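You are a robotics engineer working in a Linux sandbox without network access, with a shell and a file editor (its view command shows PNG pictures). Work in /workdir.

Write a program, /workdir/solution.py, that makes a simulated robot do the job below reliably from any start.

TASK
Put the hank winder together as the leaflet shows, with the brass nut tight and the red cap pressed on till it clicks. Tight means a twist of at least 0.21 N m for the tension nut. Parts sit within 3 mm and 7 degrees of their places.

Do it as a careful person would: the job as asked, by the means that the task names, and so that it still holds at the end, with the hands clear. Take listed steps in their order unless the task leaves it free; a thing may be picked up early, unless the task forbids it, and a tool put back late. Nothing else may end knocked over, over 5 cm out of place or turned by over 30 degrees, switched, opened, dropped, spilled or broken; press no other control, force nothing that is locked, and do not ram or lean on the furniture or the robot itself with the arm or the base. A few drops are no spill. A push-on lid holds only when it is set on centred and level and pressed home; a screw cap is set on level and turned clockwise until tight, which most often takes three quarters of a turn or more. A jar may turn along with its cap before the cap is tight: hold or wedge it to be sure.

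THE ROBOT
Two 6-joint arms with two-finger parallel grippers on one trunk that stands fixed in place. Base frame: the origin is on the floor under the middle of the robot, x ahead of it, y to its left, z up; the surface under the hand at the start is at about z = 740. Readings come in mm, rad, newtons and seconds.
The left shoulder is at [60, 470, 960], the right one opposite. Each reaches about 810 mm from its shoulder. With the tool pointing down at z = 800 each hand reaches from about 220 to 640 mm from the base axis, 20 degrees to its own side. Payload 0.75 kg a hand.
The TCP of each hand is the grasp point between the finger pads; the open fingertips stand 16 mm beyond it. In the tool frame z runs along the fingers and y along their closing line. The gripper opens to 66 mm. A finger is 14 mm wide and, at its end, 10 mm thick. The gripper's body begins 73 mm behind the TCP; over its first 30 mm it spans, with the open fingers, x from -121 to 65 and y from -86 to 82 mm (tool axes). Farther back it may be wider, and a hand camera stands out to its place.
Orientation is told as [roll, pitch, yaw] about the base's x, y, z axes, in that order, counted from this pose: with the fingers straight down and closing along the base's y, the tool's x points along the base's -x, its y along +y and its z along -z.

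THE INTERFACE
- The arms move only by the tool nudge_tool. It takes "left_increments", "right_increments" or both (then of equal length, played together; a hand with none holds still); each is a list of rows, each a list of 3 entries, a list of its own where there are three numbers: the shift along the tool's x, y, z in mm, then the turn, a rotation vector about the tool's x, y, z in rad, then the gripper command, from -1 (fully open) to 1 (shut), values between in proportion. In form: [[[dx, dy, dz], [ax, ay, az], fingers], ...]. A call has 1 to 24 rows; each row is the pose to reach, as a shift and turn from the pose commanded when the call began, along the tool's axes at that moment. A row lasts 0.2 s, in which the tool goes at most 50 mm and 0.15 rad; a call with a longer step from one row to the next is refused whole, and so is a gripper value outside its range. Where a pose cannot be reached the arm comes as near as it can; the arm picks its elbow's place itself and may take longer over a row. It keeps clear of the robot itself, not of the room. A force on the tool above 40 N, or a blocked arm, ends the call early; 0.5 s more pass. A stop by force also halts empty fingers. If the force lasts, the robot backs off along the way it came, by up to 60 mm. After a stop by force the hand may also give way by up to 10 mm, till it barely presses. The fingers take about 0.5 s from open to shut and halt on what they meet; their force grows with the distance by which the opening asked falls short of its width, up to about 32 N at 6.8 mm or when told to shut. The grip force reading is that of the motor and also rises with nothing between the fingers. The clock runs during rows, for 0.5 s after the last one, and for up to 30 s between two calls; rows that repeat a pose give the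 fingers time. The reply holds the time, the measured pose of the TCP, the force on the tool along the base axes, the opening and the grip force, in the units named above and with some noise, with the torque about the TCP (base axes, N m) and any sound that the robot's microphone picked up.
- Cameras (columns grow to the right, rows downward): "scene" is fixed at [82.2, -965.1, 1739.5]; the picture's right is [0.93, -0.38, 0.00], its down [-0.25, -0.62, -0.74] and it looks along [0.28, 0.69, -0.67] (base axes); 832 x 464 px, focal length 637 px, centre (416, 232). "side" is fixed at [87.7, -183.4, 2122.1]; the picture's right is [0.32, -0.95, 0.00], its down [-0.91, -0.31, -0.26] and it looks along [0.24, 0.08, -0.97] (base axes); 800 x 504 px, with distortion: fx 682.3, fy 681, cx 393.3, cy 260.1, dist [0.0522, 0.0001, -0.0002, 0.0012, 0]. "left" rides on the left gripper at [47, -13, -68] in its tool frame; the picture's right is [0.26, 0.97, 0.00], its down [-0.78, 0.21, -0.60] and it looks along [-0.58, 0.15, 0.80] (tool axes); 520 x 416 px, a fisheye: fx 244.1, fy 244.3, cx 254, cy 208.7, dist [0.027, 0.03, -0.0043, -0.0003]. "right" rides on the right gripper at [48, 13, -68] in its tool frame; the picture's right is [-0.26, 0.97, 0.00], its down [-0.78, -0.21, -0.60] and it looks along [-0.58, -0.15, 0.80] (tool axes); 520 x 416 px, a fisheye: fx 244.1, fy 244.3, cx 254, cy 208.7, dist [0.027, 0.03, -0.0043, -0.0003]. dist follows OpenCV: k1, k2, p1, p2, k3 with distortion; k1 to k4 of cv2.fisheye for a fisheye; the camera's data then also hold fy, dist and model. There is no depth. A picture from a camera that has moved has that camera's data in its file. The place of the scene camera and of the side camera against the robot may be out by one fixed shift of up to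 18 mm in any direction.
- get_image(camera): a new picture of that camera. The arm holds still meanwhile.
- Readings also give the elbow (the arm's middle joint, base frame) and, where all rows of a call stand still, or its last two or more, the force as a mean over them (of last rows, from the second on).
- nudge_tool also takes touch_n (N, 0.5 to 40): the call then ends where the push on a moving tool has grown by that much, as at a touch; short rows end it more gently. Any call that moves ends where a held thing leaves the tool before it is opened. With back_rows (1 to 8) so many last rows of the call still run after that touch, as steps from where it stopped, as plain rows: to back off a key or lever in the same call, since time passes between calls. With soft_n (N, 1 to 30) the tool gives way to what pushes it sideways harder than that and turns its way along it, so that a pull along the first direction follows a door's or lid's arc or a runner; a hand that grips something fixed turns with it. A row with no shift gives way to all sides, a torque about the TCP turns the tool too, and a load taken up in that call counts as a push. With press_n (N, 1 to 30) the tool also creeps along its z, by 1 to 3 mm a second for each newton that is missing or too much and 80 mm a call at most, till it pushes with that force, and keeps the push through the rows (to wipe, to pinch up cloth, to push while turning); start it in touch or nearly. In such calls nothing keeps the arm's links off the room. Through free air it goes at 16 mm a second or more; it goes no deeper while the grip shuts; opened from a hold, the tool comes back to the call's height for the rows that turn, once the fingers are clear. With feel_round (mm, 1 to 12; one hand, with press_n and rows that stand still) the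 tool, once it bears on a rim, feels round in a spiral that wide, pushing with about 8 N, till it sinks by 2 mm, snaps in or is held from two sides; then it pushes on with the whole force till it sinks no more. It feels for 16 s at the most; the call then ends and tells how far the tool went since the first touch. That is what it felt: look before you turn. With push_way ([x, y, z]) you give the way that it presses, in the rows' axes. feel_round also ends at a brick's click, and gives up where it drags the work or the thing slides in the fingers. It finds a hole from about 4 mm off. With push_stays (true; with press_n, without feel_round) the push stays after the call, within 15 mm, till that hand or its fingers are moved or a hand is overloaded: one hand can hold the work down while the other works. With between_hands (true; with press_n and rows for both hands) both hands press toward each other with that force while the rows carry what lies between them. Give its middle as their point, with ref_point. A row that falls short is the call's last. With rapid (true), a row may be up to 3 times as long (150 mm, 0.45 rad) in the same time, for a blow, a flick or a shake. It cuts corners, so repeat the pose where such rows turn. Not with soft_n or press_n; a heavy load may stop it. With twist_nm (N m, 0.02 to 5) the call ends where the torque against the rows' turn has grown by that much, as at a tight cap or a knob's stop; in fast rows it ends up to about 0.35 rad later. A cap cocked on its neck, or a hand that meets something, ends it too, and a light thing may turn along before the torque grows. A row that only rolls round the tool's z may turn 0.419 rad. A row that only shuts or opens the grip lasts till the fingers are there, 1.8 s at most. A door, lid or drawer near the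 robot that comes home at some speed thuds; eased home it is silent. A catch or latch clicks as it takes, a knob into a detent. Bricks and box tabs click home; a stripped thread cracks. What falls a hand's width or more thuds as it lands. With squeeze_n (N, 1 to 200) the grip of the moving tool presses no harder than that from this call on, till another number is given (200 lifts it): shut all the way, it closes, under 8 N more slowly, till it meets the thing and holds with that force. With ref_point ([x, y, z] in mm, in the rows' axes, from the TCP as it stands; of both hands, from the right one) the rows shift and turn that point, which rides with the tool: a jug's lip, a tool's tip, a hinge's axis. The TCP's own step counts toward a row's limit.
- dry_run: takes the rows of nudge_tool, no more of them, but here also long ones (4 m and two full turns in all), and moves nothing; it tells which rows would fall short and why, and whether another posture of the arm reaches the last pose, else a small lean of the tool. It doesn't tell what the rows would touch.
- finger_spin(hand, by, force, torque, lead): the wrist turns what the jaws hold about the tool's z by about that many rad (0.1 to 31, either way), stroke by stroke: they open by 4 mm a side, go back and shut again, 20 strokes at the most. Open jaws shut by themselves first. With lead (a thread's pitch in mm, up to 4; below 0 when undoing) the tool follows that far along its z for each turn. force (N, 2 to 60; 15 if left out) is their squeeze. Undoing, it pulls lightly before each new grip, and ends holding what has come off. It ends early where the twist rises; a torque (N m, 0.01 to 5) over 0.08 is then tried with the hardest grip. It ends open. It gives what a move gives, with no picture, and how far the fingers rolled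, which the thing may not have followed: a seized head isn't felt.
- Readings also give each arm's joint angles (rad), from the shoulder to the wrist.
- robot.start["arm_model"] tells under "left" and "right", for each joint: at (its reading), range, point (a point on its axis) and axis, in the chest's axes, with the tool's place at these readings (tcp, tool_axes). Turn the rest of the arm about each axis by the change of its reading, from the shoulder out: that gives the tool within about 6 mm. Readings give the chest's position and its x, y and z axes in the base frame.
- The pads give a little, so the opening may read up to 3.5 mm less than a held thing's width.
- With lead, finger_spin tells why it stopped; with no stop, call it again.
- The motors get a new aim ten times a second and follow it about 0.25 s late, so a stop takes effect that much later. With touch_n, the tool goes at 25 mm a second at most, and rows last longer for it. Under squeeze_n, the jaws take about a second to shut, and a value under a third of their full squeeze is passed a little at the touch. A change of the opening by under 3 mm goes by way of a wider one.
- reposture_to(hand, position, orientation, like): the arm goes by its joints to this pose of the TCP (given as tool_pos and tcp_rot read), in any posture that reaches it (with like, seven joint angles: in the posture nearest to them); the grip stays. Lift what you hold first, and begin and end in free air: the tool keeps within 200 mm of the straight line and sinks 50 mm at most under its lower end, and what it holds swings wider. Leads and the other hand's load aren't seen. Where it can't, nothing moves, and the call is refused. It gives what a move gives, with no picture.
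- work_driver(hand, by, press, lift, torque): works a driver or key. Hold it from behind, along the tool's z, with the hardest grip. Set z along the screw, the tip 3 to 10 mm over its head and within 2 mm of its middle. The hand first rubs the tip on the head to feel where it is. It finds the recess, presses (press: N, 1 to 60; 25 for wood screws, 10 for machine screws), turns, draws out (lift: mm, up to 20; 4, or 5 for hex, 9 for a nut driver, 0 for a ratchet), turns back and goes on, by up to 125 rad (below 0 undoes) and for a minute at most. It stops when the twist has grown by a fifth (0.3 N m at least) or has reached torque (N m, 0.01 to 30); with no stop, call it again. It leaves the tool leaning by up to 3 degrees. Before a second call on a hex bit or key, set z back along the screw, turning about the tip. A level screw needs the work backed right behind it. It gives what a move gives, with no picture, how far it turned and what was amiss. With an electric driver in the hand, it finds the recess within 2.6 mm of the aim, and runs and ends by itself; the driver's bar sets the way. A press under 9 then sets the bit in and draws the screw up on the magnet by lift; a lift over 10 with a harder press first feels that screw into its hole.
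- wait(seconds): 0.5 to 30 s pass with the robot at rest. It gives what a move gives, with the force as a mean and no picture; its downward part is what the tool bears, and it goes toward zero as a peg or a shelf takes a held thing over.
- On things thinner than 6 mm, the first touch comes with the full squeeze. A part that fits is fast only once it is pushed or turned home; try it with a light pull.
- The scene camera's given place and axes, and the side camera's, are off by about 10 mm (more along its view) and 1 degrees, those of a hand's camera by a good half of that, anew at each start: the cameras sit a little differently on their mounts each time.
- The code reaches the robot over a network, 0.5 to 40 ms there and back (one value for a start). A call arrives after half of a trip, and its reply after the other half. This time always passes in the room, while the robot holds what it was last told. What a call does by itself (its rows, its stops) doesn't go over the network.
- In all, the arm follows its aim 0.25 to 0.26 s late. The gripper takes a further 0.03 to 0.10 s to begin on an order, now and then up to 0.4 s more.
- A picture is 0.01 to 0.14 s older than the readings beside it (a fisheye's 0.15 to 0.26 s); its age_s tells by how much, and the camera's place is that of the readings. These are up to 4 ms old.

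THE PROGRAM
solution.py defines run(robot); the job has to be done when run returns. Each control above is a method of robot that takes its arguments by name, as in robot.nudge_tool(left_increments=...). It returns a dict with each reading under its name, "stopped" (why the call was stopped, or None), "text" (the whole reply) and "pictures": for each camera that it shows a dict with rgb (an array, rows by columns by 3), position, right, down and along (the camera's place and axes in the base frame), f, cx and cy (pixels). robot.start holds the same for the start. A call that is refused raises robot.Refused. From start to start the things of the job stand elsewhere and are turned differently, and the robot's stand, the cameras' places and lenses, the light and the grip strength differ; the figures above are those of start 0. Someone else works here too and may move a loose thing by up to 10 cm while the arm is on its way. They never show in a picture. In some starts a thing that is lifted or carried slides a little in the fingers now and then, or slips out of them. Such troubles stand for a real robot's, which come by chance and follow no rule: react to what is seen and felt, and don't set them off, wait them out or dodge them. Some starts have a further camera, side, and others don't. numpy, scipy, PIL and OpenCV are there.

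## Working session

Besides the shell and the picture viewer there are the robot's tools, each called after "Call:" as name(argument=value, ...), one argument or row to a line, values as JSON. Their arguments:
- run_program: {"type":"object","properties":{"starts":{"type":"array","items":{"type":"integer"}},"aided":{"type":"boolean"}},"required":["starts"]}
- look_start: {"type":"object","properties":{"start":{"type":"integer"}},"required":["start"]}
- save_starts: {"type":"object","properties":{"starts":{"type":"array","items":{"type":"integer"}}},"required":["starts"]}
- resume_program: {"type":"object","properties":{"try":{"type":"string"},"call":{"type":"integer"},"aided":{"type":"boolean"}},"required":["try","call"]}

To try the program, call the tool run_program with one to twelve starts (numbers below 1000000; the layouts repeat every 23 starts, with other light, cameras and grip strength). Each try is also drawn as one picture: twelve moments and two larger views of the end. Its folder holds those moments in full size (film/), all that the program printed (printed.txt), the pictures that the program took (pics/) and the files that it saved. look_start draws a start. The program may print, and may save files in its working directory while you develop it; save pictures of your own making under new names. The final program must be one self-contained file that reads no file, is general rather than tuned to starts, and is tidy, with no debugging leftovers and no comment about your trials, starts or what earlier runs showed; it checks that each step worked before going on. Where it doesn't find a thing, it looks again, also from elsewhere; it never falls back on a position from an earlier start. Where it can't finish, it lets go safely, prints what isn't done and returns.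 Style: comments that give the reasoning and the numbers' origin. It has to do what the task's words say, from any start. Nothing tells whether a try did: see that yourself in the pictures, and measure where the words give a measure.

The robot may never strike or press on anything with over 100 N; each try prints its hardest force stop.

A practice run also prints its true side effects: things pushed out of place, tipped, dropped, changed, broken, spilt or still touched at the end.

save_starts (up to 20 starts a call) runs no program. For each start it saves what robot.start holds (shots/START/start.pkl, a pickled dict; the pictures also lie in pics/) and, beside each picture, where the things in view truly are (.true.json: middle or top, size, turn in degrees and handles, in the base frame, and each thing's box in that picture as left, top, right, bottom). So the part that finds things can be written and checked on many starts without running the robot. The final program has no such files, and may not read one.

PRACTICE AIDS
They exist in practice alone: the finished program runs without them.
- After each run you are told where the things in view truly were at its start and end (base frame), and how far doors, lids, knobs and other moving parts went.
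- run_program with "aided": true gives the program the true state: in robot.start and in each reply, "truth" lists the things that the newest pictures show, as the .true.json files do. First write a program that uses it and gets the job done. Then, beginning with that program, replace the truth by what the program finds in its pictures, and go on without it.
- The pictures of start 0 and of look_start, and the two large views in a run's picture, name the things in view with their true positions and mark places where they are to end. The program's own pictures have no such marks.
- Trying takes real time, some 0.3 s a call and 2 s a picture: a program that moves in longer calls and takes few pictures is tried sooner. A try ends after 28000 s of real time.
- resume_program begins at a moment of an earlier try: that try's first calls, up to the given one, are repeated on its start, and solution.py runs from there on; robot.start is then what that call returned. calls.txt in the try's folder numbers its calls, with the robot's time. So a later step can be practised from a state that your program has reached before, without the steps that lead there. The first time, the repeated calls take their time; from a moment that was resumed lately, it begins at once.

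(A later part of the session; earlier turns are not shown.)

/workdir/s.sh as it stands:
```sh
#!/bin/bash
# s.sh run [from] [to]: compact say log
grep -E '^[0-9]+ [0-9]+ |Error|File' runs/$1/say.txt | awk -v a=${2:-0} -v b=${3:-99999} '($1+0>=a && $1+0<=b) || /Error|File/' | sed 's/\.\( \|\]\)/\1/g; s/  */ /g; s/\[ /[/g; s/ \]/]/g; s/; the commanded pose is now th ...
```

Call:
run_program(
  starts=[0,1,3,4,5,6,7,8,9,11,13,14],
)

```text
start 0: the program ran to its end; ended at 2002 s after 1031 calls; force stops 2, the hardest at 40 N; side effects: none; picture: runs/016_start0/film.png
truly, at the start (base frame, mm): cork drag washer middle [405.0, 86.0, 755.0], turned 110.0 degrees; feed spool middle [649.0, -45.0, 760.0], turned -63.0 degrees; tension cone middle [308.0, -43.0, 748.0], turned 107.0 degrees; line guide middle [560.0, -130.0, 782.0], turned -90.0 degrees; arm bush middle [451.0, 192.0, 754.0], turned -41.0 degrees; winding arm middle [580.0, 98.0, 760.0], turned 11.0 degrees; hank peg middle [310.0, 182.0, 773.0], turned -110.0 degrees; hank peg middle [574.0, -226.0, 773.0], turned 65.0 degrees; tension nut middle [511.0, 20.0, 758.0], turned 85.0 degrees; spindle cap middle [299.0, 77.0, 749.0], turned -137.0 degrees; winder parts board middle [470.0, -5.0, 752.0], turned -90.0 degrees
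truly, at the end (base frame, mm): cork drag washer middle [461.0, -250.0, 760.0], turned -162.0 degrees; feed spool middle [460.0, -249.0, 786.0], turned 57.0 degrees; tension cone middle [461.0, -249.0, 814.0], turned 73.0 degrees; line guide middle [460.0, -312.0, 787.0], turned -90.0 degrees; arm bush middle [460.0, -429.0, 768.0], turned -122.0 degrees; winding arm middle [461.0, -430.0, 790.0], turned -81.0 degrees; hank peg middle [451.0, -366.0, 816.0], turned 174.0 degrees; hank peg middle [574.0, -226.0, 773.0], turned 65.0 degrees; tension nut middle [461.0, -250.0, 831.0], turned 72.0 degrees; spindle cap middle [460.0, -430.0, 809.0], turned 172.0 degrees; winder parts board middle [475.0, 3.0, 752.0], turned -91.0 degrees; yellow beaded hook middle [377.0, -658.0, 756.0], turned -82.0 degrees; winder base middle [460.0, -365.0, 787.0], turned -90.0 degrees; blue beaded hook middle [462.0, -676.0, 756.0], turned -96.0 degrees; yellow rig braid middle [390.0, -763.0, 750.0]; red beaded hook middle [559.0, -662.0, 756.0], turned -76.0 degrees
CRASH
pics 203 cpu 188 mem 246 fitted 8

start 1: the program ran to its end; ended at 1423 s after 815 calls; force stops 0; side effects: none; picture: runs/016_start1/film.png
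truly, at the start (base frame, mm): cork drag washer middle [362.0, -80.0, 753.0], turned -160.0 degrees; feed spool middle [623.0, 67.0, 766.0], turned -97.0 degrees; tension cone middle [639.0, 195.0, 748.0], turned -98.0 degrees; line guide middle [560.0, -30.0, 782.0], turned -90.0 degrees; arm bush middle [302.0, 236.0, 753.0], turned -85.0 degrees; winding arm middle [460.0, 135.0, 765.0], turned -90.0 degrees; hank peg middle [535.0, 277.0, 773.0], turned 41.0 degrees; hank peg middle [577.0, -112.0, 773.0], turned -102.0 degrees; tension nut middle [345.0, 183.0, 758.0], turned -153.0 degrees; spindle cap middle [532.0, 42.0, 758.0], turned -47.0 degrees; yellow rig braid middle [391.0, -663.0, 750.0]; yellow lead weight middle [396.0, -747.0, 757.0], turned -104.0 degrees; yellow beaded hook middle [377.0, -558.0, 756.0], turned -82.0 degrees; blue beaded hook middle [463.0, -575.0, 756.0], turned -96.0 degrees; blue rig braid middle [471.0, -678.0, 750.0]; winder parts board middle [470.0, 95.0, 752.0], turned -90.0 degrees
truly, at the end (base frame, mm): cork drag washer middle [460.0, -150.0, 760.0], turned 122.0 degrees; feed spool middle [460.0, -149.0, 786.0], turned -106.0 degrees; tension cone middle [460.0, -150.0, 814.0], turned -170.0 degrees; line guide middle [460.0, -212.0, 787.0], turned -90.0 degrees; arm bush middle [460.0, -330.0, 768.0], turned -111.0 degrees; winding arm middle [460.0, -330.0, 790.0], turned -90.0 degrees; hank peg middle [460.0, -395.0, 816.0], turned -66.0 degrees; hank peg middle [460.0, -265.0, 816.0], turned -134.0 degrees; tension nut middle [460.0, -150.0, 831.0], turned 46.0 degrees; spindle cap middle [460.0, -330.0, 808.0], turned -129.0 degrees; yellow beaded hook middle [377.0, -558.0, 756.0], turned -82.0 degrees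; blue beaded hook middle [463.0, -575.0, 756.0], turned -96.0 degrees; yellow rig braid middle [391.0, -663.0, 750.0]; winder base middle [460.0, -265.0, 787.0], turned -90.0 degrees; blue rig braid middle [471.0, -678.0, 750.0]; rig parts board middle [470.0, -675.0, 747.0], turned -90.0 degrees
The winder is put together.
pics 87 cpu 120 mem 188 fitted 10

start 3: the program ran to its end; ended at 1480 s after 784 calls; force stops 0; side effects: none; picture: runs/016_start3/film.png
truly, at the start (base frame, mm): cork drag washer middle [310.0, -3.0, 746.0], turned -175.0 degrees; feed spool middle [470.0, 101.0, 769.0], turned 119.0 degrees; tension cone middle [614.0, 55.0, 757.0], turned -54.0 degrees; line guide middle [566.0, 23.0, 782.0], turned -90.0 degrees; arm bush middle [306.0, 162.0, 753.0], turned 88.0 degrees; winding arm middle [453.0, 243.0, 764.0], turned -105.0 degrees; hank peg middle [300.0, 121.0, 773.0], turned -96.0 degrees; hank peg middle [609.0, -52.0, 773.0], turned 92.0 degrees; tension nut middle [522.0, 179.0, 758.0], turned 119.0 degrees; spindle cap middle [345.0, 67.0, 758.0], turned 73.0 degrees; winder parts board middle [476.0, 148.0, 752.0], turned -90.0 degrees; winder base middle [460.0, -215.0, 787.0], turned -90.0 degrees
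truly, at the end (base frame, mm): cork drag washer middle [460.0, -100.0, 760.0], turned 159.0 degrees; feed spool middle [460.0, -101.0, 786.0], turned -24.0 degrees; tension cone middle [459.0, -100.0, 814.0], turned -57.0 degrees; line guide middle [460.0, -163.0, 787.0], turned -89.0 degrees; arm bush middle [460.0, -280.0, 768.0], turned -141.0 degrees; winding arm middle [460.0, -280.0, 790.0], turned 90.0 degrees; hank peg middle [300.0, 121.0, 773.0], turned -96.0 degrees; hank peg middle [675.0, -169.0, 749.0], turned -14.0 degrees; tension nut middle [460.0, -100.0, 831.0], turned 43.0 degrees; spindle cap middle [460.0, -280.0, 808.0], turned 35.0 degrees; yellow beaded hook middle [377.0, -508.0, 756.0], turned -82.0 degrees; blue beaded hook middle [462.0, -526.0, 756.0], turned -96.0 degrees; yellow rig braid middle [390.0, -613.0, 750.0]; yellow lead weight middle [396.0, -697.0, 757.0], turned -104.0 degrees; blue rig braid middle [470.0, -628.0, 750.0]; rig parts board middle [470.0, -625.0, 747.0], turned -90.0 degrees
Not done: the peg could not be put on. Not on the winder: peg, peg.
pics 133 cpu 154 mem 217 fitted 8

start 4: the program ran to its end; ended at 1335 s after 739 calls; force stops 0; side effects: none; picture: runs/016_start4/film.png
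truly, at the start (base frame, mm): cork drag washer middle [375.0, -25.0, 755.0], turned -90.0 degrees; feed spool middle [569.0, 174.0, 769.0], turned 165.0 degrees; tension cone middle [490.0, 29.0, 757.0], turned -160.0 degrees; line guide middle [560.0, -30.0, 782.0], turned -90.0 degrees; arm bush middle [377.0, -105.0, 753.0], turned 17.0 degrees; winding arm middle [621.0, -74.0, 756.0], turned 176.0 degrees; hank peg middle [637.0, 115.0, 773.0], turned -70.0 degrees; hank peg middle [546.0, -126.0, 773.0], turned -165.0 degrees; tension nut middle [317.0, 285.0, 749.0], turned -24.0 degrees; spindle cap middle [519.0, 85.0, 758.0], turned 87.0 degrees; winder parts board middle [470.0, 95.0, 752.0], turned -90.0 degrees; winder base middle [460.0, -265.0, 787.0], turned -90.0 degrees
truly, at the end (base frame, mm): cork drag washer middle [459.0, -150.0, 760.0], turned -111.0 degrees; feed spool middle [459.0, -150.0, 786.0], turned 107.0 degrees; tension cone middle [459.0, -150.0, 814.0], turned 54.0 degrees; line guide middle [459.0, -213.0, 787.0], turned -90.0 degrees; arm bush middle [460.0, -330.0, 768.0], turned 120.0 degrees; winding arm middle [460.0, -330.0, 790.0], turned -89.0 degrees; hank peg middle [459.0, -265.0, 816.0], turned -126.0 degrees; hank peg middle [461.0, -395.0, 816.0], turned 83.0 degrees; tension nut middle [459.0, -150.0, 831.0], turned -99.0 degrees; spindle cap middle [460.0, -330.0, 808.0], turned 35.0 degrees; yellow beaded hook middle [377.0, -558.0, 756.0], turned -82.0 degrees; blue beaded hook middle [462.0, -576.0, 756.0], turned -96.0 degrees; yellow rig braid middle [390.0, -663.0, 750.0]; winder base middle [459.0, -265.0, 787.0], turned -90.0 degrees; blue rig braid middle [470.0, -678.0, 750.0]; rig parts board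 middle [470.0, -675.0, 747.0], turned -90.0 degrees
The winder is put together.
pics 93 cpu 123 mem 197 fitted 10

start 5: the program ran to its end; ended at 1619 s after 812 calls; force stops 0; side effects: none; picture: runs/016_start5/film.png
truly, at the start (base frame, mm): cork drag washer middle [307.0, 87.0, 746.0], turned 119.0 degrees; feed spool middle [530.0, -12.0, 769.0], turned 110.0 degrees; tension cone middle [411.0, 199.0, 748.0], turned 39.0 degrees; line guide middle [560.0, -130.0, 782.0], turned -90.0 degrees; arm bush middle [299.0, -119.0, 753.0], turned -84.0 degrees; winding arm middle [460.0, 35.0, 765.0], turned -90.0 degrees; hank peg middle [352.0, -72.0, 782.0], turned 6.0 degrees; hank peg middle [620.0, 86.0, 773.0], turned 80.0 degrees; tension nut middle [480.0, -97.0, 758.0], turned -139.0 degrees; spindle cap middle [405.0, -196.0, 751.0], turned -179.0 degrees; winder parts board middle [470.0, -5.0, 752.0], turned -90.0 degrees; winder base middle [460.0, -365.0, 787.0], turned -90.0 degrees
truly, at the end (base frame, mm): cork drag washer middle [458.0, -250.0, 760.0], turned -173.0 degrees; feed spool middle [457.0, -249.0, 786.0], turned 125.0 degrees; tension cone middle [458.0, -249.0, 814.0], turned 12.0 degrees; line guide middle [459.0, -313.0, 787.0], turned -89.0 degrees; arm bush middle [459.0, -429.0, 768.0], turned -74.0 degrees; winding arm middle [459.0, -430.0, 790.0], turned -90.0 degrees; hank peg middle [460.0, -495.0, 816.0], turned -54.0 degrees; hank peg middle [460.0, -365.0, 816.0], turned 15.0 degrees; tension nut middle [458.0, -249.0, 831.0], turned 6.0 degrees; spindle cap middle [459.0, -429.0, 808.0], turned 173.0 degrees; yellow beaded hook middle [377.0, -658.0, 756.0], turned -82.0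 degrees; winder base middle [459.0, -364.0, 787.0], turned -90.0 degrees; blue beaded hook middle [463.0, -675.0, 756.0], turned -96.0 degrees; yellow rig braid middle [391.0, -763.0, 750.0]; red beaded hook middle [559.0, -662.0, 756.0], turned -76.0 degrees
The winder is put together.
pics 113 cpu 146 mem 203 fitted 10

start 6: the program ran to its end; ended at 1407 s after 763 calls; force stops 0; side effects: none; picture: runs/016_start6/film.png
truly, at the start (base frame, mm): cork drag washer middle [547.0, -62.0, 755.0], turned -98.0 degrees; feed spool middle [686.0, 106.0, 765.0], turned -2.0 degrees; tension cone middle [361.0, 275.0, 748.0], turned -154.0 degrees; line guide middle [610.0, -30.0, 782.0], turned -90.0 degrees; arm bush middle [546.0, 45.0, 763.0], turned -45.0 degrees; winding arm middle [523.0, 125.0, 757.0], turned -169.0 degrees; hank peg middle [579.0, 198.0, 782.0], turned 67.0 degrees; hank peg middle [471.0, 202.0, 782.0], turned 86.0 degrees; tension nut middle [459.0, 55.0, 758.0], turned 154.0 degrees; spindle cap middle [390.0, -90.0, 751.0], turned -3.0 degrees; winder parts board middle [520.0, 95.0, 752.0], turned -90.0 degrees; winder base middle [510.0, -265.0, 787.0], turned -90.0 degrees
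truly, at the end (base frame, mm): cork drag washer middle [510.0, -150.0, 760.0], turned -107.0 degrees; feed spool middle [510.0, -149.0, 786.0], turned -129.0 degrees; tension cone middle [511.0, -150.0, 814.0], turned 28.0 degrees; line guide middle [510.0, -213.0, 787.0], turned -89.0 degrees; arm bush middle [511.0, -330.0, 768.0], turned 25.0 degrees; winding arm middle [510.0, -330.0, 790.0], turned 91.0 degrees; hank peg middle [510.0, -265.0, 816.0], turned -13.0 degrees; hank peg middle [511.0, -396.0, 816.0], turned 18.0 degrees; tension nut middle [510.0, -150.0, 831.0], turned 142.0 degrees; spindle cap middle [510.0, -330.0, 808.0], turned -168.0 degrees; yellow beaded hook middle [427.0, -558.0, 756.0], turned -82.0 degrees; blue beaded hook middle [512.0, -576.0, 756.0], turned -96.0 degrees; winder base middle [510.0, -265.0, 787.0], turned -90.0 degrees; rig parts board middle [520.0, -675.0, 747.0], turned -90.0 degrees; yellow lead weight middle [446.0, -747.0, 757.0], turned -104.0 degrees; red beaded hook middle [609.0, -562.0, 756.0], turned -76.0 degrees
The winder is put together.
pics 94 cpu 122 mem 184 fitted 10

start 7: the program ran to its end; ended at 1476 s after 819 calls; force stops 0; side effects: none; picture: runs/016_start7/film.png
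truly, at the start (base frame, mm): cork drag washer middle [362.0, -99.0, 746.0], turned -136.0 degrees; feed spool middle [459.0, 263.0, 769.0], turned -100.0 degrees; tension cone middle [619.0, 126.0, 754.0], turned -134.0 degrees; line guide middle [560.0, -30.0, 782.0], turned -90.0 degrees; arm bush middle [314.0, 4.0, 754.0], turned -10.0 degrees; winding arm middle [572.0, 20.0, 757.0], turned -180.0 degrees; hank peg middle [566.0, 261.0, 782.0], turned 149.0 degrees; hank peg middle [298.0, -57.0, 773.0], turned 148.0 degrees; tension nut middle [510.0, 78.0, 758.0], turned -60.0 degrees; spindle cap middle [303.0, 59.0, 749.0], turned -149.0 degrees; winder parts board middle [470.0, 95.0, 752.0], turned -90.0 degrees; winder base middle [460.0, -265.0, 787.0], turned -90.0 degrees
truly, at the end (base frame, mm): cork drag washer middle [460.0, -150.0, 760.0], turned -151.0 degrees; feed spool middle [460.0, -150.0, 786.0], turned -168.0 degrees; tension cone middle [460.0, -150.0, 814.0], turned 51.0 degrees; line guide middle [460.0, -213.0, 787.0], turned -90.0 degrees; arm bush middle [460.0, -330.0, 768.0], turned 4.0 degrees; winding arm middle [460.0, -330.0, 790.0], turned 89.0 degrees; hank peg middle [459.0, -395.0, 816.0], turned 65.0 degrees; hank peg middle [460.0, -265.0, 816.0], turned 122.0 degrees; tension nut middle [460.0, -150.0, 831.0], turned -62.0 degrees; spindle cap middle [460.0, -330.0, 808.0], turned 103.0 degrees; yellow beaded hook middle [377.0, -558.0, 756.0], turned -82.0 degrees; blue beaded hook middle [462.0, -576.0, 756.0], turned -96.0 degrees; yellow rig braid middle [390.0, -663.0, 750.0]; winder base middle [460.0, -265.0, 787.0], turned -90.0 degrees; blue rig braid middle [470.0, -678.0, 750.0]; rig parts board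 middle [470.0, -675.0, 747.0], turned -90.0 degrees
The winder is put together.
pics 100 cpu 137 mem 199 fitted 10

start 8: the program ran to its end; ended at 1302 s after 691 calls; force stops 0; side effects: none; picture: runs/016_start8/film.png
truly, at the start (base frame, mm): cork drag washer middle [614.0, -80.0, 754.0], turned 45.0 degrees; feed spool middle [657.0, 98.0, 760.0], turned -153.0 degrees; tension cone middle [341.0, 18.0, 757.0], turned -18.0 degrees; line guide middle [560.0, -130.0, 782.0], turned -90.0 degrees; arm bush middle [437.0, -108.0, 763.0], turned 148.0 degrees; winding arm middle [431.0, 80.0, 762.0], turned 101.0 degrees; hank peg middle [336.0, 142.0, 782.0], turned -171.0 degrees; hank peg middle [473.0, -35.0, 782.0], turned -96.0 degrees; tension nut middle [320.0, -75.0, 753.0], turned 8.0 degrees; spindle cap middle [308.0, -32.0, 751.0], turned 92.0 degrees; winder parts board middle [470.0, -5.0, 752.0], turned -90.0 degrees; winder base middle [460.0, -365.0, 787.0], turned -90.0 degrees
truly, at the end (base frame, mm): cork drag washer middle [458.0, -249.0, 760.0], turned -25.0 degrees; feed spool middle [458.0, -249.0, 786.0], turned 131.0 degrees; tension cone middle [458.0, -249.0, 814.0], turned -53.0 degrees; line guide middle [459.0, -313.0, 787.0], turned -90.0 degrees; arm bush middle [459.0, -429.0, 768.0], turned 110.0 degrees; winding arm middle [460.0, -430.0, 790.0], turned 91.0 degrees; hank peg middle [458.0, -365.0, 816.0], turned -150.0 degrees; hank peg middle [461.0, -495.0, 816.0], turned -139.0 degrees; tension nut middle [458.0, -250.0, 831.0], turned 36.0 degrees; spindle cap middle [460.0, -430.0, 808.0], turned 56.0 degrees; yellow beaded hook middle [377.0, -658.0, 756.0], turned -82.0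 degrees; winder base middle [459.0, -365.0, 787.0], turned -90.0 degrees; blue beaded hook middle [463.0, -675.0, 756.0], turned -96.0 degrees; yellow rig braid middle [391.0, -763.0, 750.0]; red beaded hook middle [559.0, -662.0, 756.0], turned -76.0 degrees
The winder is put together.
pics 92 cpu 119 mem 191 fitted 10

start 9: the program ran to its end; ended at 836 s after 495 calls; force stops 5, the hardest at 40 N; side effects: none; picture: runs/016_start9/film.png
truly, at the start (base frame, mm): cork drag washer middle [314.0, 118.0, 751.0], turned 62.0 degrees; feed spool middle [422.0, 364.0, 769.0], turned 101.0 degrees; tension cone middle [694.0, 241.0, 748.0], turned 111.0 degrees; line guide middle [560.0, 70.0, 782.0], turned -90.0 degrees; arm bush middle [517.0, 125.0, 763.0], turned -161.0 degrees; winding arm middle [431.0, 186.0, 762.0], turned 95.0 degrees; hank peg middle [506.0, 380.0, 773.0], turned -113.0 degrees; hank peg middle [592.0, 112.0, 782.0], turned 6.0 degrees; tension nut middle [305.0, 203.0, 755.0], turned 97.0 degrees; spindle cap middle [586.0, 386.0, 751.0], turned 176.0 degrees; winder base middle [460.0, -165.0, 787.0], turned -90.0 degrees; winder parts board middle [470.0, 195.0, 752.0], turned -90.0 degrees
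truly, at the end (base frame, mm): cork drag washer middle [437.0, -87.0, 760.0], turned 13.0 degrees; feed spool middle [437.0, -88.0, 786.0], turned -59.0 degrees; tension cone middle [437.0, -88.0, 814.0], turned 107.0 degrees; line guide middle [560.0, 70.0, 782.0], turned -90.0 degrees; arm bush middle [517.0, 125.0, 763.0], turned -161.0 degrees; winding arm middle [431.0, 186.0, 762.0], turned 95.0 degrees; hank peg middle [506.0, 380.0, 773.0], turned -113.0 degrees; hank peg middle [592.0, 112.0, 782.0], turned 6.0 degrees; tension nut middle [437.0, -88.0, 831.0], turned 93.0 degrees; spindle cap middle [586.0, 386.0, 751.0], turned 176.0 degrees; yellow beaded hook middle [377.0, -458.0, 756.0], turned -82.0 degrees; yellow rig braid middle [390.0, -563.0, 750.0]; blue beaded hook middle [462.0, -476.0, 756.0], turned -96.0 degrees; yellow lead weight middle [396.0, -647.0, 757.0], turned -104.0 degrees; blue rig braid middle [470.0, -578.0, 750.0]; rig parts board middle [470.0, -575.0, 747.0], turned -90.0 degrees
Not done: the nut does not come fast. Not on the winder: line guide, bush, winding arm, red cap, peg, peg.
pics 49 cpu 63 mem 180 fitted 4

start 11: the program ran to its end; ended at 1885 s after 785 calls; force stops 0; side effects: winder nut on the floor; picture: runs/016_start11/film.png
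truly, at the start (base frame, mm): cork drag washer middle [492.0, -115.0, 755.0], turned 152.0 degrees; feed spool middle [446.0, 137.0, 769.0], turned -131.0 degrees; tension cone middle [349.0, 93.0, 757.0], turned 103.0 degrees; line guide middle [560.0, -130.0, 782.0], turned -90.0 degrees; arm bush middle [339.0, 197.0, 754.0], turned -6.0 degrees; winding arm middle [483.0, -6.0, 765.0], turned -146.0 degrees; hank peg middle [552.0, -220.0, 773.0], turned 143.0 degrees; hank peg middle [616.0, 169.0, 773.0], turned 162.0 degrees; tension nut middle [319.0, -176.0, 751.0], turned -175.0 degrees; spindle cap middle [640.0, -153.0, 749.0], turned 53.0 degrees; winder parts board middle [470.0, -5.0, 752.0], turned -90.0 degrees; winder base middle [460.0, -365.0, 787.0], turned -90.0 degrees
truly, at the end (base frame, mm): cork drag washer middle [460.0, -249.0, 760.0], turned 151.0 degrees; feed spool middle [460.0, -250.0, 786.0], turned 68.0 degrees; tension cone middle [461.0, -250.0, 814.0], turned 53.0 degrees; line guide middle [560.0, -130.0, 782.0], turned -90.0 degrees; arm bush middle [339.0, 197.0, 754.0], turned -6.0 degrees; winding arm middle [483.0, -6.0, 765.0], turned -146.0 degrees; hank peg middle [552.0, -220.0, 773.0], turned 143.0 degrees; hank peg middle [616.0, 169.0, 773.0], turned 162.0 degrees; tension nut middle [335.0, -1293.0, 16.0], turned -99.0 degrees; spindle cap middle [640.0, -153.0, 749.0], turned 53.0 degrees; yellow beaded hook middle [377.0, -658.0, 756.0], turned -82.0 degrees; winder base middle [460.0, -365.0, 787.0], turned -90.0 degrees; blue beaded hook middle [463.0, -675.0, 756.0], turned -96.0 degrees; yellow rig braid middle [391.0, -763.0, 750.0]; red beaded hook middle [559.0, -662.0, 756.0], turned -76.0 degrees
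Not done: the nut could not be put on. Not on the winder: nut, line guide, bush, winding arm, red cap, peg, peg.
pics 255 cpu 202 mem 275 fitted 3

start 13: the program ran to its end; ended at 2000 s after 1119 calls; force stops 0; side effects: winder arm is still touched; picture: runs/016_start13/film.png
truly, at the start (base frame, mm): cork drag washer middle [471.0, 259.0, 755.0], turned -159.0 degrees; feed spool middle [583.0, 245.0, 769.0], turned 40.0 degrees; tension cone middle [367.0, 89.0, 757.0], turned -107.0 degrees; line guide middle [560.0, -30.0, 782.0], turned -90.0 degrees; arm bush middle [297.0, 188.0, 753.0], turned 90.0 degrees; winding arm middle [488.0, 88.0, 762.0], turned 72.0 degrees; hank peg middle [650.0, 172.0, 773.0], turned 176.0 degrees; hank peg middle [645.0, 121.0, 773.0], turned -131.0 degrees; tension nut middle [349.0, -40.0, 758.0], turned 91.0 degrees; spindle cap middle [367.0, 29.0, 758.0], turned 112.0 degrees; winder base middle [460.0, -265.0, 787.0], turned -90.0 degrees; winder parts board middle [470.0, 95.0, 752.0], turned -90.0 degrees
truly, at the end (base frame, mm): cork drag washer middle [460.0, -149.0, 760.0], turned -157.0 degrees; feed spool middle [460.0, -149.0, 786.0], turned 1.0 degrees; tension cone middle [460.0, -149.0, 814.0], turned -135.0 degrees; line guide middle [460.0, -212.0, 787.0], turned -90.0 degrees; arm bush middle [459.0, -329.0, 768.0], turned 137.0 degrees; winding arm middle [459.0, -380.0, 800.0], turned -91.0 degrees; hank peg middle [650.0, 172.0, 773.0], turned 176.0 degrees; hank peg middle [645.0, 121.0, 773.0], turned -131.0 degrees; tension nut middle [460.0, -149.0, 831.0], turned 48.0 degrees; spindle cap middle [367.0, 29.0, 758.0], turned 112.0 degrees; winder base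 middle [460.0, -264.0, 787.0], turned -90.0 degrees; blue beaded hook middle [462.0, -576.0, 756.0], turned -96.0 degrees; yellow beaded hook middle [377.0, -558.0, 756.0], turned -82.0 degrees; red beaded hook middle [559.0, -562.0, 756.0], turned -76.0 degrees; yellow rig braid middle [390.0, -663.0, 750.0]; rig parts board middle [470.0, -675.0, 747.0], turned -90.0 degrees
CRASH
pics 197 cpu 189 mem 246 fitted 6

start 14: the program ran to its end; ended at 1346 s after 767 calls; force stops 1, the hardest at 40 N; side effects: none; picture: runs/016_start14/film.png
truly, at the start (base frame, mm): cork drag washer middle [470.0, 165.0, 755.0], turned -33.0 degrees; feed spool middle [338.0, 352.0, 769.0], turned -98.0 degrees; tension cone middle [607.0, 146.0, 757.0], turned -96.0 degrees; line guide middle [560.0, 70.0, 782.0], turned -90.0 degrees; arm bush middle [303.0, 241.0, 754.0], turned -131.0 degrees; winding arm middle [551.0, 313.0, 764.0], turned -20.0 degrees; hank peg middle [373.0, 234.0, 782.0], turned -60.0 degrees; hank peg middle [625.0, 214.0, 773.0], turned 25.0 degrees; tension nut middle [322.0, 3.0, 749.0], turned -32.0 degrees; spindle cap middle [291.0, 143.0, 749.0], turned -103.0 degrees; winder parts board middle [470.0, 195.0, 752.0], turned -90.0 degrees; winder base middle [460.0, -165.0, 787.0], turned -90.0 degrees
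truly, at the end (base frame, mm): cork drag washer middle [459.0, -50.0, 760.0], turned -2.0 degrees; feed spool middle [459.0, -50.0, 786.0], turned -117.0 degrees; tension cone middle [458.0, -50.0, 814.0], turned 130.0 degrees; line guide middle [459.0, -113.0, 787.0], turned -91.0 degrees; arm bush middle [459.0, -230.0, 768.0], turned -173.0 degrees; winding arm middle [460.0, -230.0, 790.0], turned -90.0 degrees; hank peg middle [460.0, -296.0, 817.0], turned -129.0 degrees; hank peg middle [460.0, -165.0, 816.0], turned -34.0 degrees; tension nut middle [459.0, -50.0, 831.0], turned -63.0 degrees; spindle cap middle [460.0, -230.0, 808.0], turned -6.0 degrees; yellow beaded hook middle [377.0, -458.0, 756.0], turned -82.0 degrees; yellow rig braid middle [390.0, -563.0, 750.0]; blue beaded hook middle [462.0, -476.0, 756.0], turned -96.0 degrees; yellow lead weight middle [396.0, -647.0, 757.0], turned -104.0 degrees; blue rig braid middle [470.0, -578.0, 750.0]; rig parts board middle [470.0, -575.0, 747.0], turned -90.0 degrees
The winder is put together.
pics 86 cpu 124 mem 184 fitted 10
```

```bash
cd /workdir; sort -k2 -n mem.log | tail -2; cat > e.sh <<'E'
#!/bin/bash
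# events only
./s.sh $1 ${2:-0} ${3:-99999} ${4:-140} | grep -v -E ' lower | miss | took | enter True calls ([0-9]|1[0-9]) | held [0-9]+ \[[^]]*\] *$| SEEN [a-z ]+ [0-9]+ *$' | sed 's/ fr \[.*//' | awk '!/inhand/ || /NONE/ || ($NF>5 || $NF<-5)'
E
chmod +x e.sh; ./e.sh 016_start9; echo; ./e.sh 016_start11 | head -30
```

```text
14:39 1944 1.63
14:38 1986 1.46
3 5 plates [423.4 201 0 445 -158.4 0]
54 153 survey 19 leaflet [721.9 -96.2 740] missing []
61 192 MOVE 20 cork washer [311.6 112.8 751.4] tilt 16 r lean -15 z 7 cost 1.3 final
94 233 enter True calls 24
112 268 MOVE 24 spool [421.2 358.4 769.7] tilt 0 l lean -30 z 20 cost 1.7 final
142 315 base 26 True [0.7 -1 -0.1]
149 327 MOVE 28 cone [692.3 233.1 749.8] tilt 3 l lean -30 z 8 cost 2.1 final
160 346 base 29 True [-3.1 -0.4 -0.3]
233 423 enter False calls 73
236 426 base 30 True [2.7 -0.1 0.2]
320 514 enter True calls 84
333 537 MOVE 33 nut [303.6 198.2 756.3] tilt 91 l lean 55 z 11 cost 4.1 final
365 598 base 37 True [0.7 0.8 0]
419 712 ! r 15 : the torque grew by the amount asked
439 735 base 38 True [-16.4 -1 4.8]
444 746 NOT SEEN nut 38 +5
444 746 screw False [6, -3, 10, 11, 9, 7, 8, 5, 'T', 3, 4, 2, 4, 8, 3, 7, -1, 5, 2, False, 2]
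451 759 ! r 5 : the force on the tool passed its limit at 40 N 
455 765 ! r 5 : the force on the tool passed its limit at 40 N 
459 771 ! r 4 : the force on the tool passed its limit at 40 N 
469 789 NOT SEEN nut 42 +5
469 789 screw False []
477 804 ! r 4 : the force on the tool passed its limit at 40 N 
484 814 ! r 3 : the force on the tool passed its limit at 40 N 
494 830 NOT SEEN nut 46 +5
494 830 screw False []
494 830 PRINT Not done: the nut does not come fast Not on the winder: line guide, bush, winding arm, red cap, peg, peg.
495 836 PRINT pics 49 cpu 63 mem 180 fitted 4

3 7 plates [463.9 -4.1 0.1 472.2 -364.2 0.1]
61 184 survey 19 leaflet [688 -86 740] missing []
69 222 search 22 ['cork washer [495.4 -110.8 754.9] tilt 0']
69 222 PRINT The cork washer: not where it was: cork washer.
71 227 MOVE 22 cork washer [495.6 -110.5 755] tilt 0 r lean -0 z 6 cost 0.5 final
109 281 MOVE 26 spool [448.8 141 769.3] tilt 0 r lean -45 z 20 cost 1.7 final
149 351 MOVE 30 cone [351.9 96.1 757.4] tilt 0 r lean -20 z 8 cost 0.9 final
185 400 MOVE 34 nut [323.8 -172.6 751.8] tilt 17 r lean 10 z 11 cost 0.1 final
207 432 ! r heard: thud
213 443 NOT SEEN nut 37 +4
213 443 PRINT The nut: it is not seen in its place.
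267 572 search 61 ['nut NONE']
267 572 PRINT The nut: it is not to be found.
323 716 search 82 ['nut NONE']
323 716 PRINT The nut: it is not to be found.
377 850 search 103 ['nut NONE']
377 850 PRINT The nut: it is not to be found.
435 997 search 124 ['nut NONE']
435 997 PRINT The nut: it is not to be found.
487 1120 search 145 ['nut NONE']
487 1120 PRINT The nut: it is not to be found.
542 1255 search 166 ['nut NONE']
542 1255 PRINT The nut: it is not to be found.
598 1393 search 187 ['nut NONE']
598 1393 PRINT The nut: it is not to be found.
611 1433 search 191 ['nut [561.8 -129.8 757.3] tilt 96']
616 1455 PRINT The nut: no way to take hold of it at [566 -126 759].
670 1589 search 213 ['nut NONE']
670 1589 PRINT The nut: it is not to be found.
729 1745 search 234 ['nut NONE']
```

```bash
cd /workdir; ls; wc -l src/*; cat build.py; cat e.sh s.sh tr.sh; ls runs | tail -30
```

```text
__pycache__
build.py
calv.py
colstat.py
crop.py
dbg.py
dev.py
e.sh
ed.py
exp1.py
exp2.py
exp3.py
exp4.py
exp_common.py
fr.py
ident1.py
ident2.py
ident3.py
kin.py
lib.py
mem.log
mem.sh
mont.py
off.py
pics
resume.py
runs
s.sh
shots
solution.py
src
start0
t.py
t10.py
t11.py
t12.py
t13.py
t14.py
t2.py
t3.py
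t4.py
t5.py
t6.py
t7.py
t8.py
t9.py
tab.py
tr.sh
v
vis.py
   177 src/a_geometry.py
   314 src/b_camera.py
   286 src/c_parts.py
   219 src/d_hand.py
   262 src/e_room.py
   197 src/f_plan.py
   163 src/g_worker.py
   445 src/h_task.py
  2063 total
import sys,glob
# build.py [extra.py]: concatenates src/*.py (+ an experiment that overrides run) into solution.py; lib.py is the plain one
parts=[open(f).read().strip('\n') for f in sorted(glob.glob('/workdir/src/*.py'))]
core='\n\n\n'.join(parts)+'\n'
open('/workdir/lib.py','w').write(core)
open('/workdir/solution.py','w').write(core+''.join('\n\n'+open(f).read() for f in sys.argv[1:]))
#!/bin/bash
# events only
./s.sh $1 ${2:-0} ${3:-99999} ${4:-140} | grep -v -E ' lower | miss | took | enter True calls ([0-9]|1[0-9]) | held [0-9]+ \[[^]]*\] *$| SEEN [a-z ]+ [0-9]+ *$' | sed 's/ fr \[.*//' | awk '!/inhand/ || /NONE/ || ($NF>5 || $NF<-5)'
#!/bin/bash
# s.sh run [from] [to]: compact say log
grep -E '^[0-9]+ [0-9]+ |Error|File' runs/$1/say.txt | awk -v a=${2:-0} -v b=${3:-99999} '($1+0>=a && $1+0<=b) || /Error|File/' | sed 's/\.\( \|\]\)/\1/g; s/  */ /g; s/\[ /[/g; s/ \]/]/g; s/; the commanded pose is now the measured one//g' | cut -c1-${4:-150}
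#!/bin/bash
awk -v a=$2 -v b=$3 '$1+0>=a && $1+0<=b' runs/$1/trace.txt | sed 's/  */ /g; s/\[ /[/g; s/ \]/]/g; s/; the commanded pose is now the measured one//g; s/(the readings[^)]*)//' | cut -c1-${4:-200}
009_start5
009_start6
009_start8
009_start9
010_start10
010_start17
011_start10
012_start10
013_start10
014_start10
014_start18
015_start10
015_start17
015_start2
016_start0
016_start1
016_start11
016_start13
016_start14
016_start3
016_start4
016_start5
016_start6
016_start7
016_start8
016_start9
old_start12
old_start19
old_start2
old_start9
```

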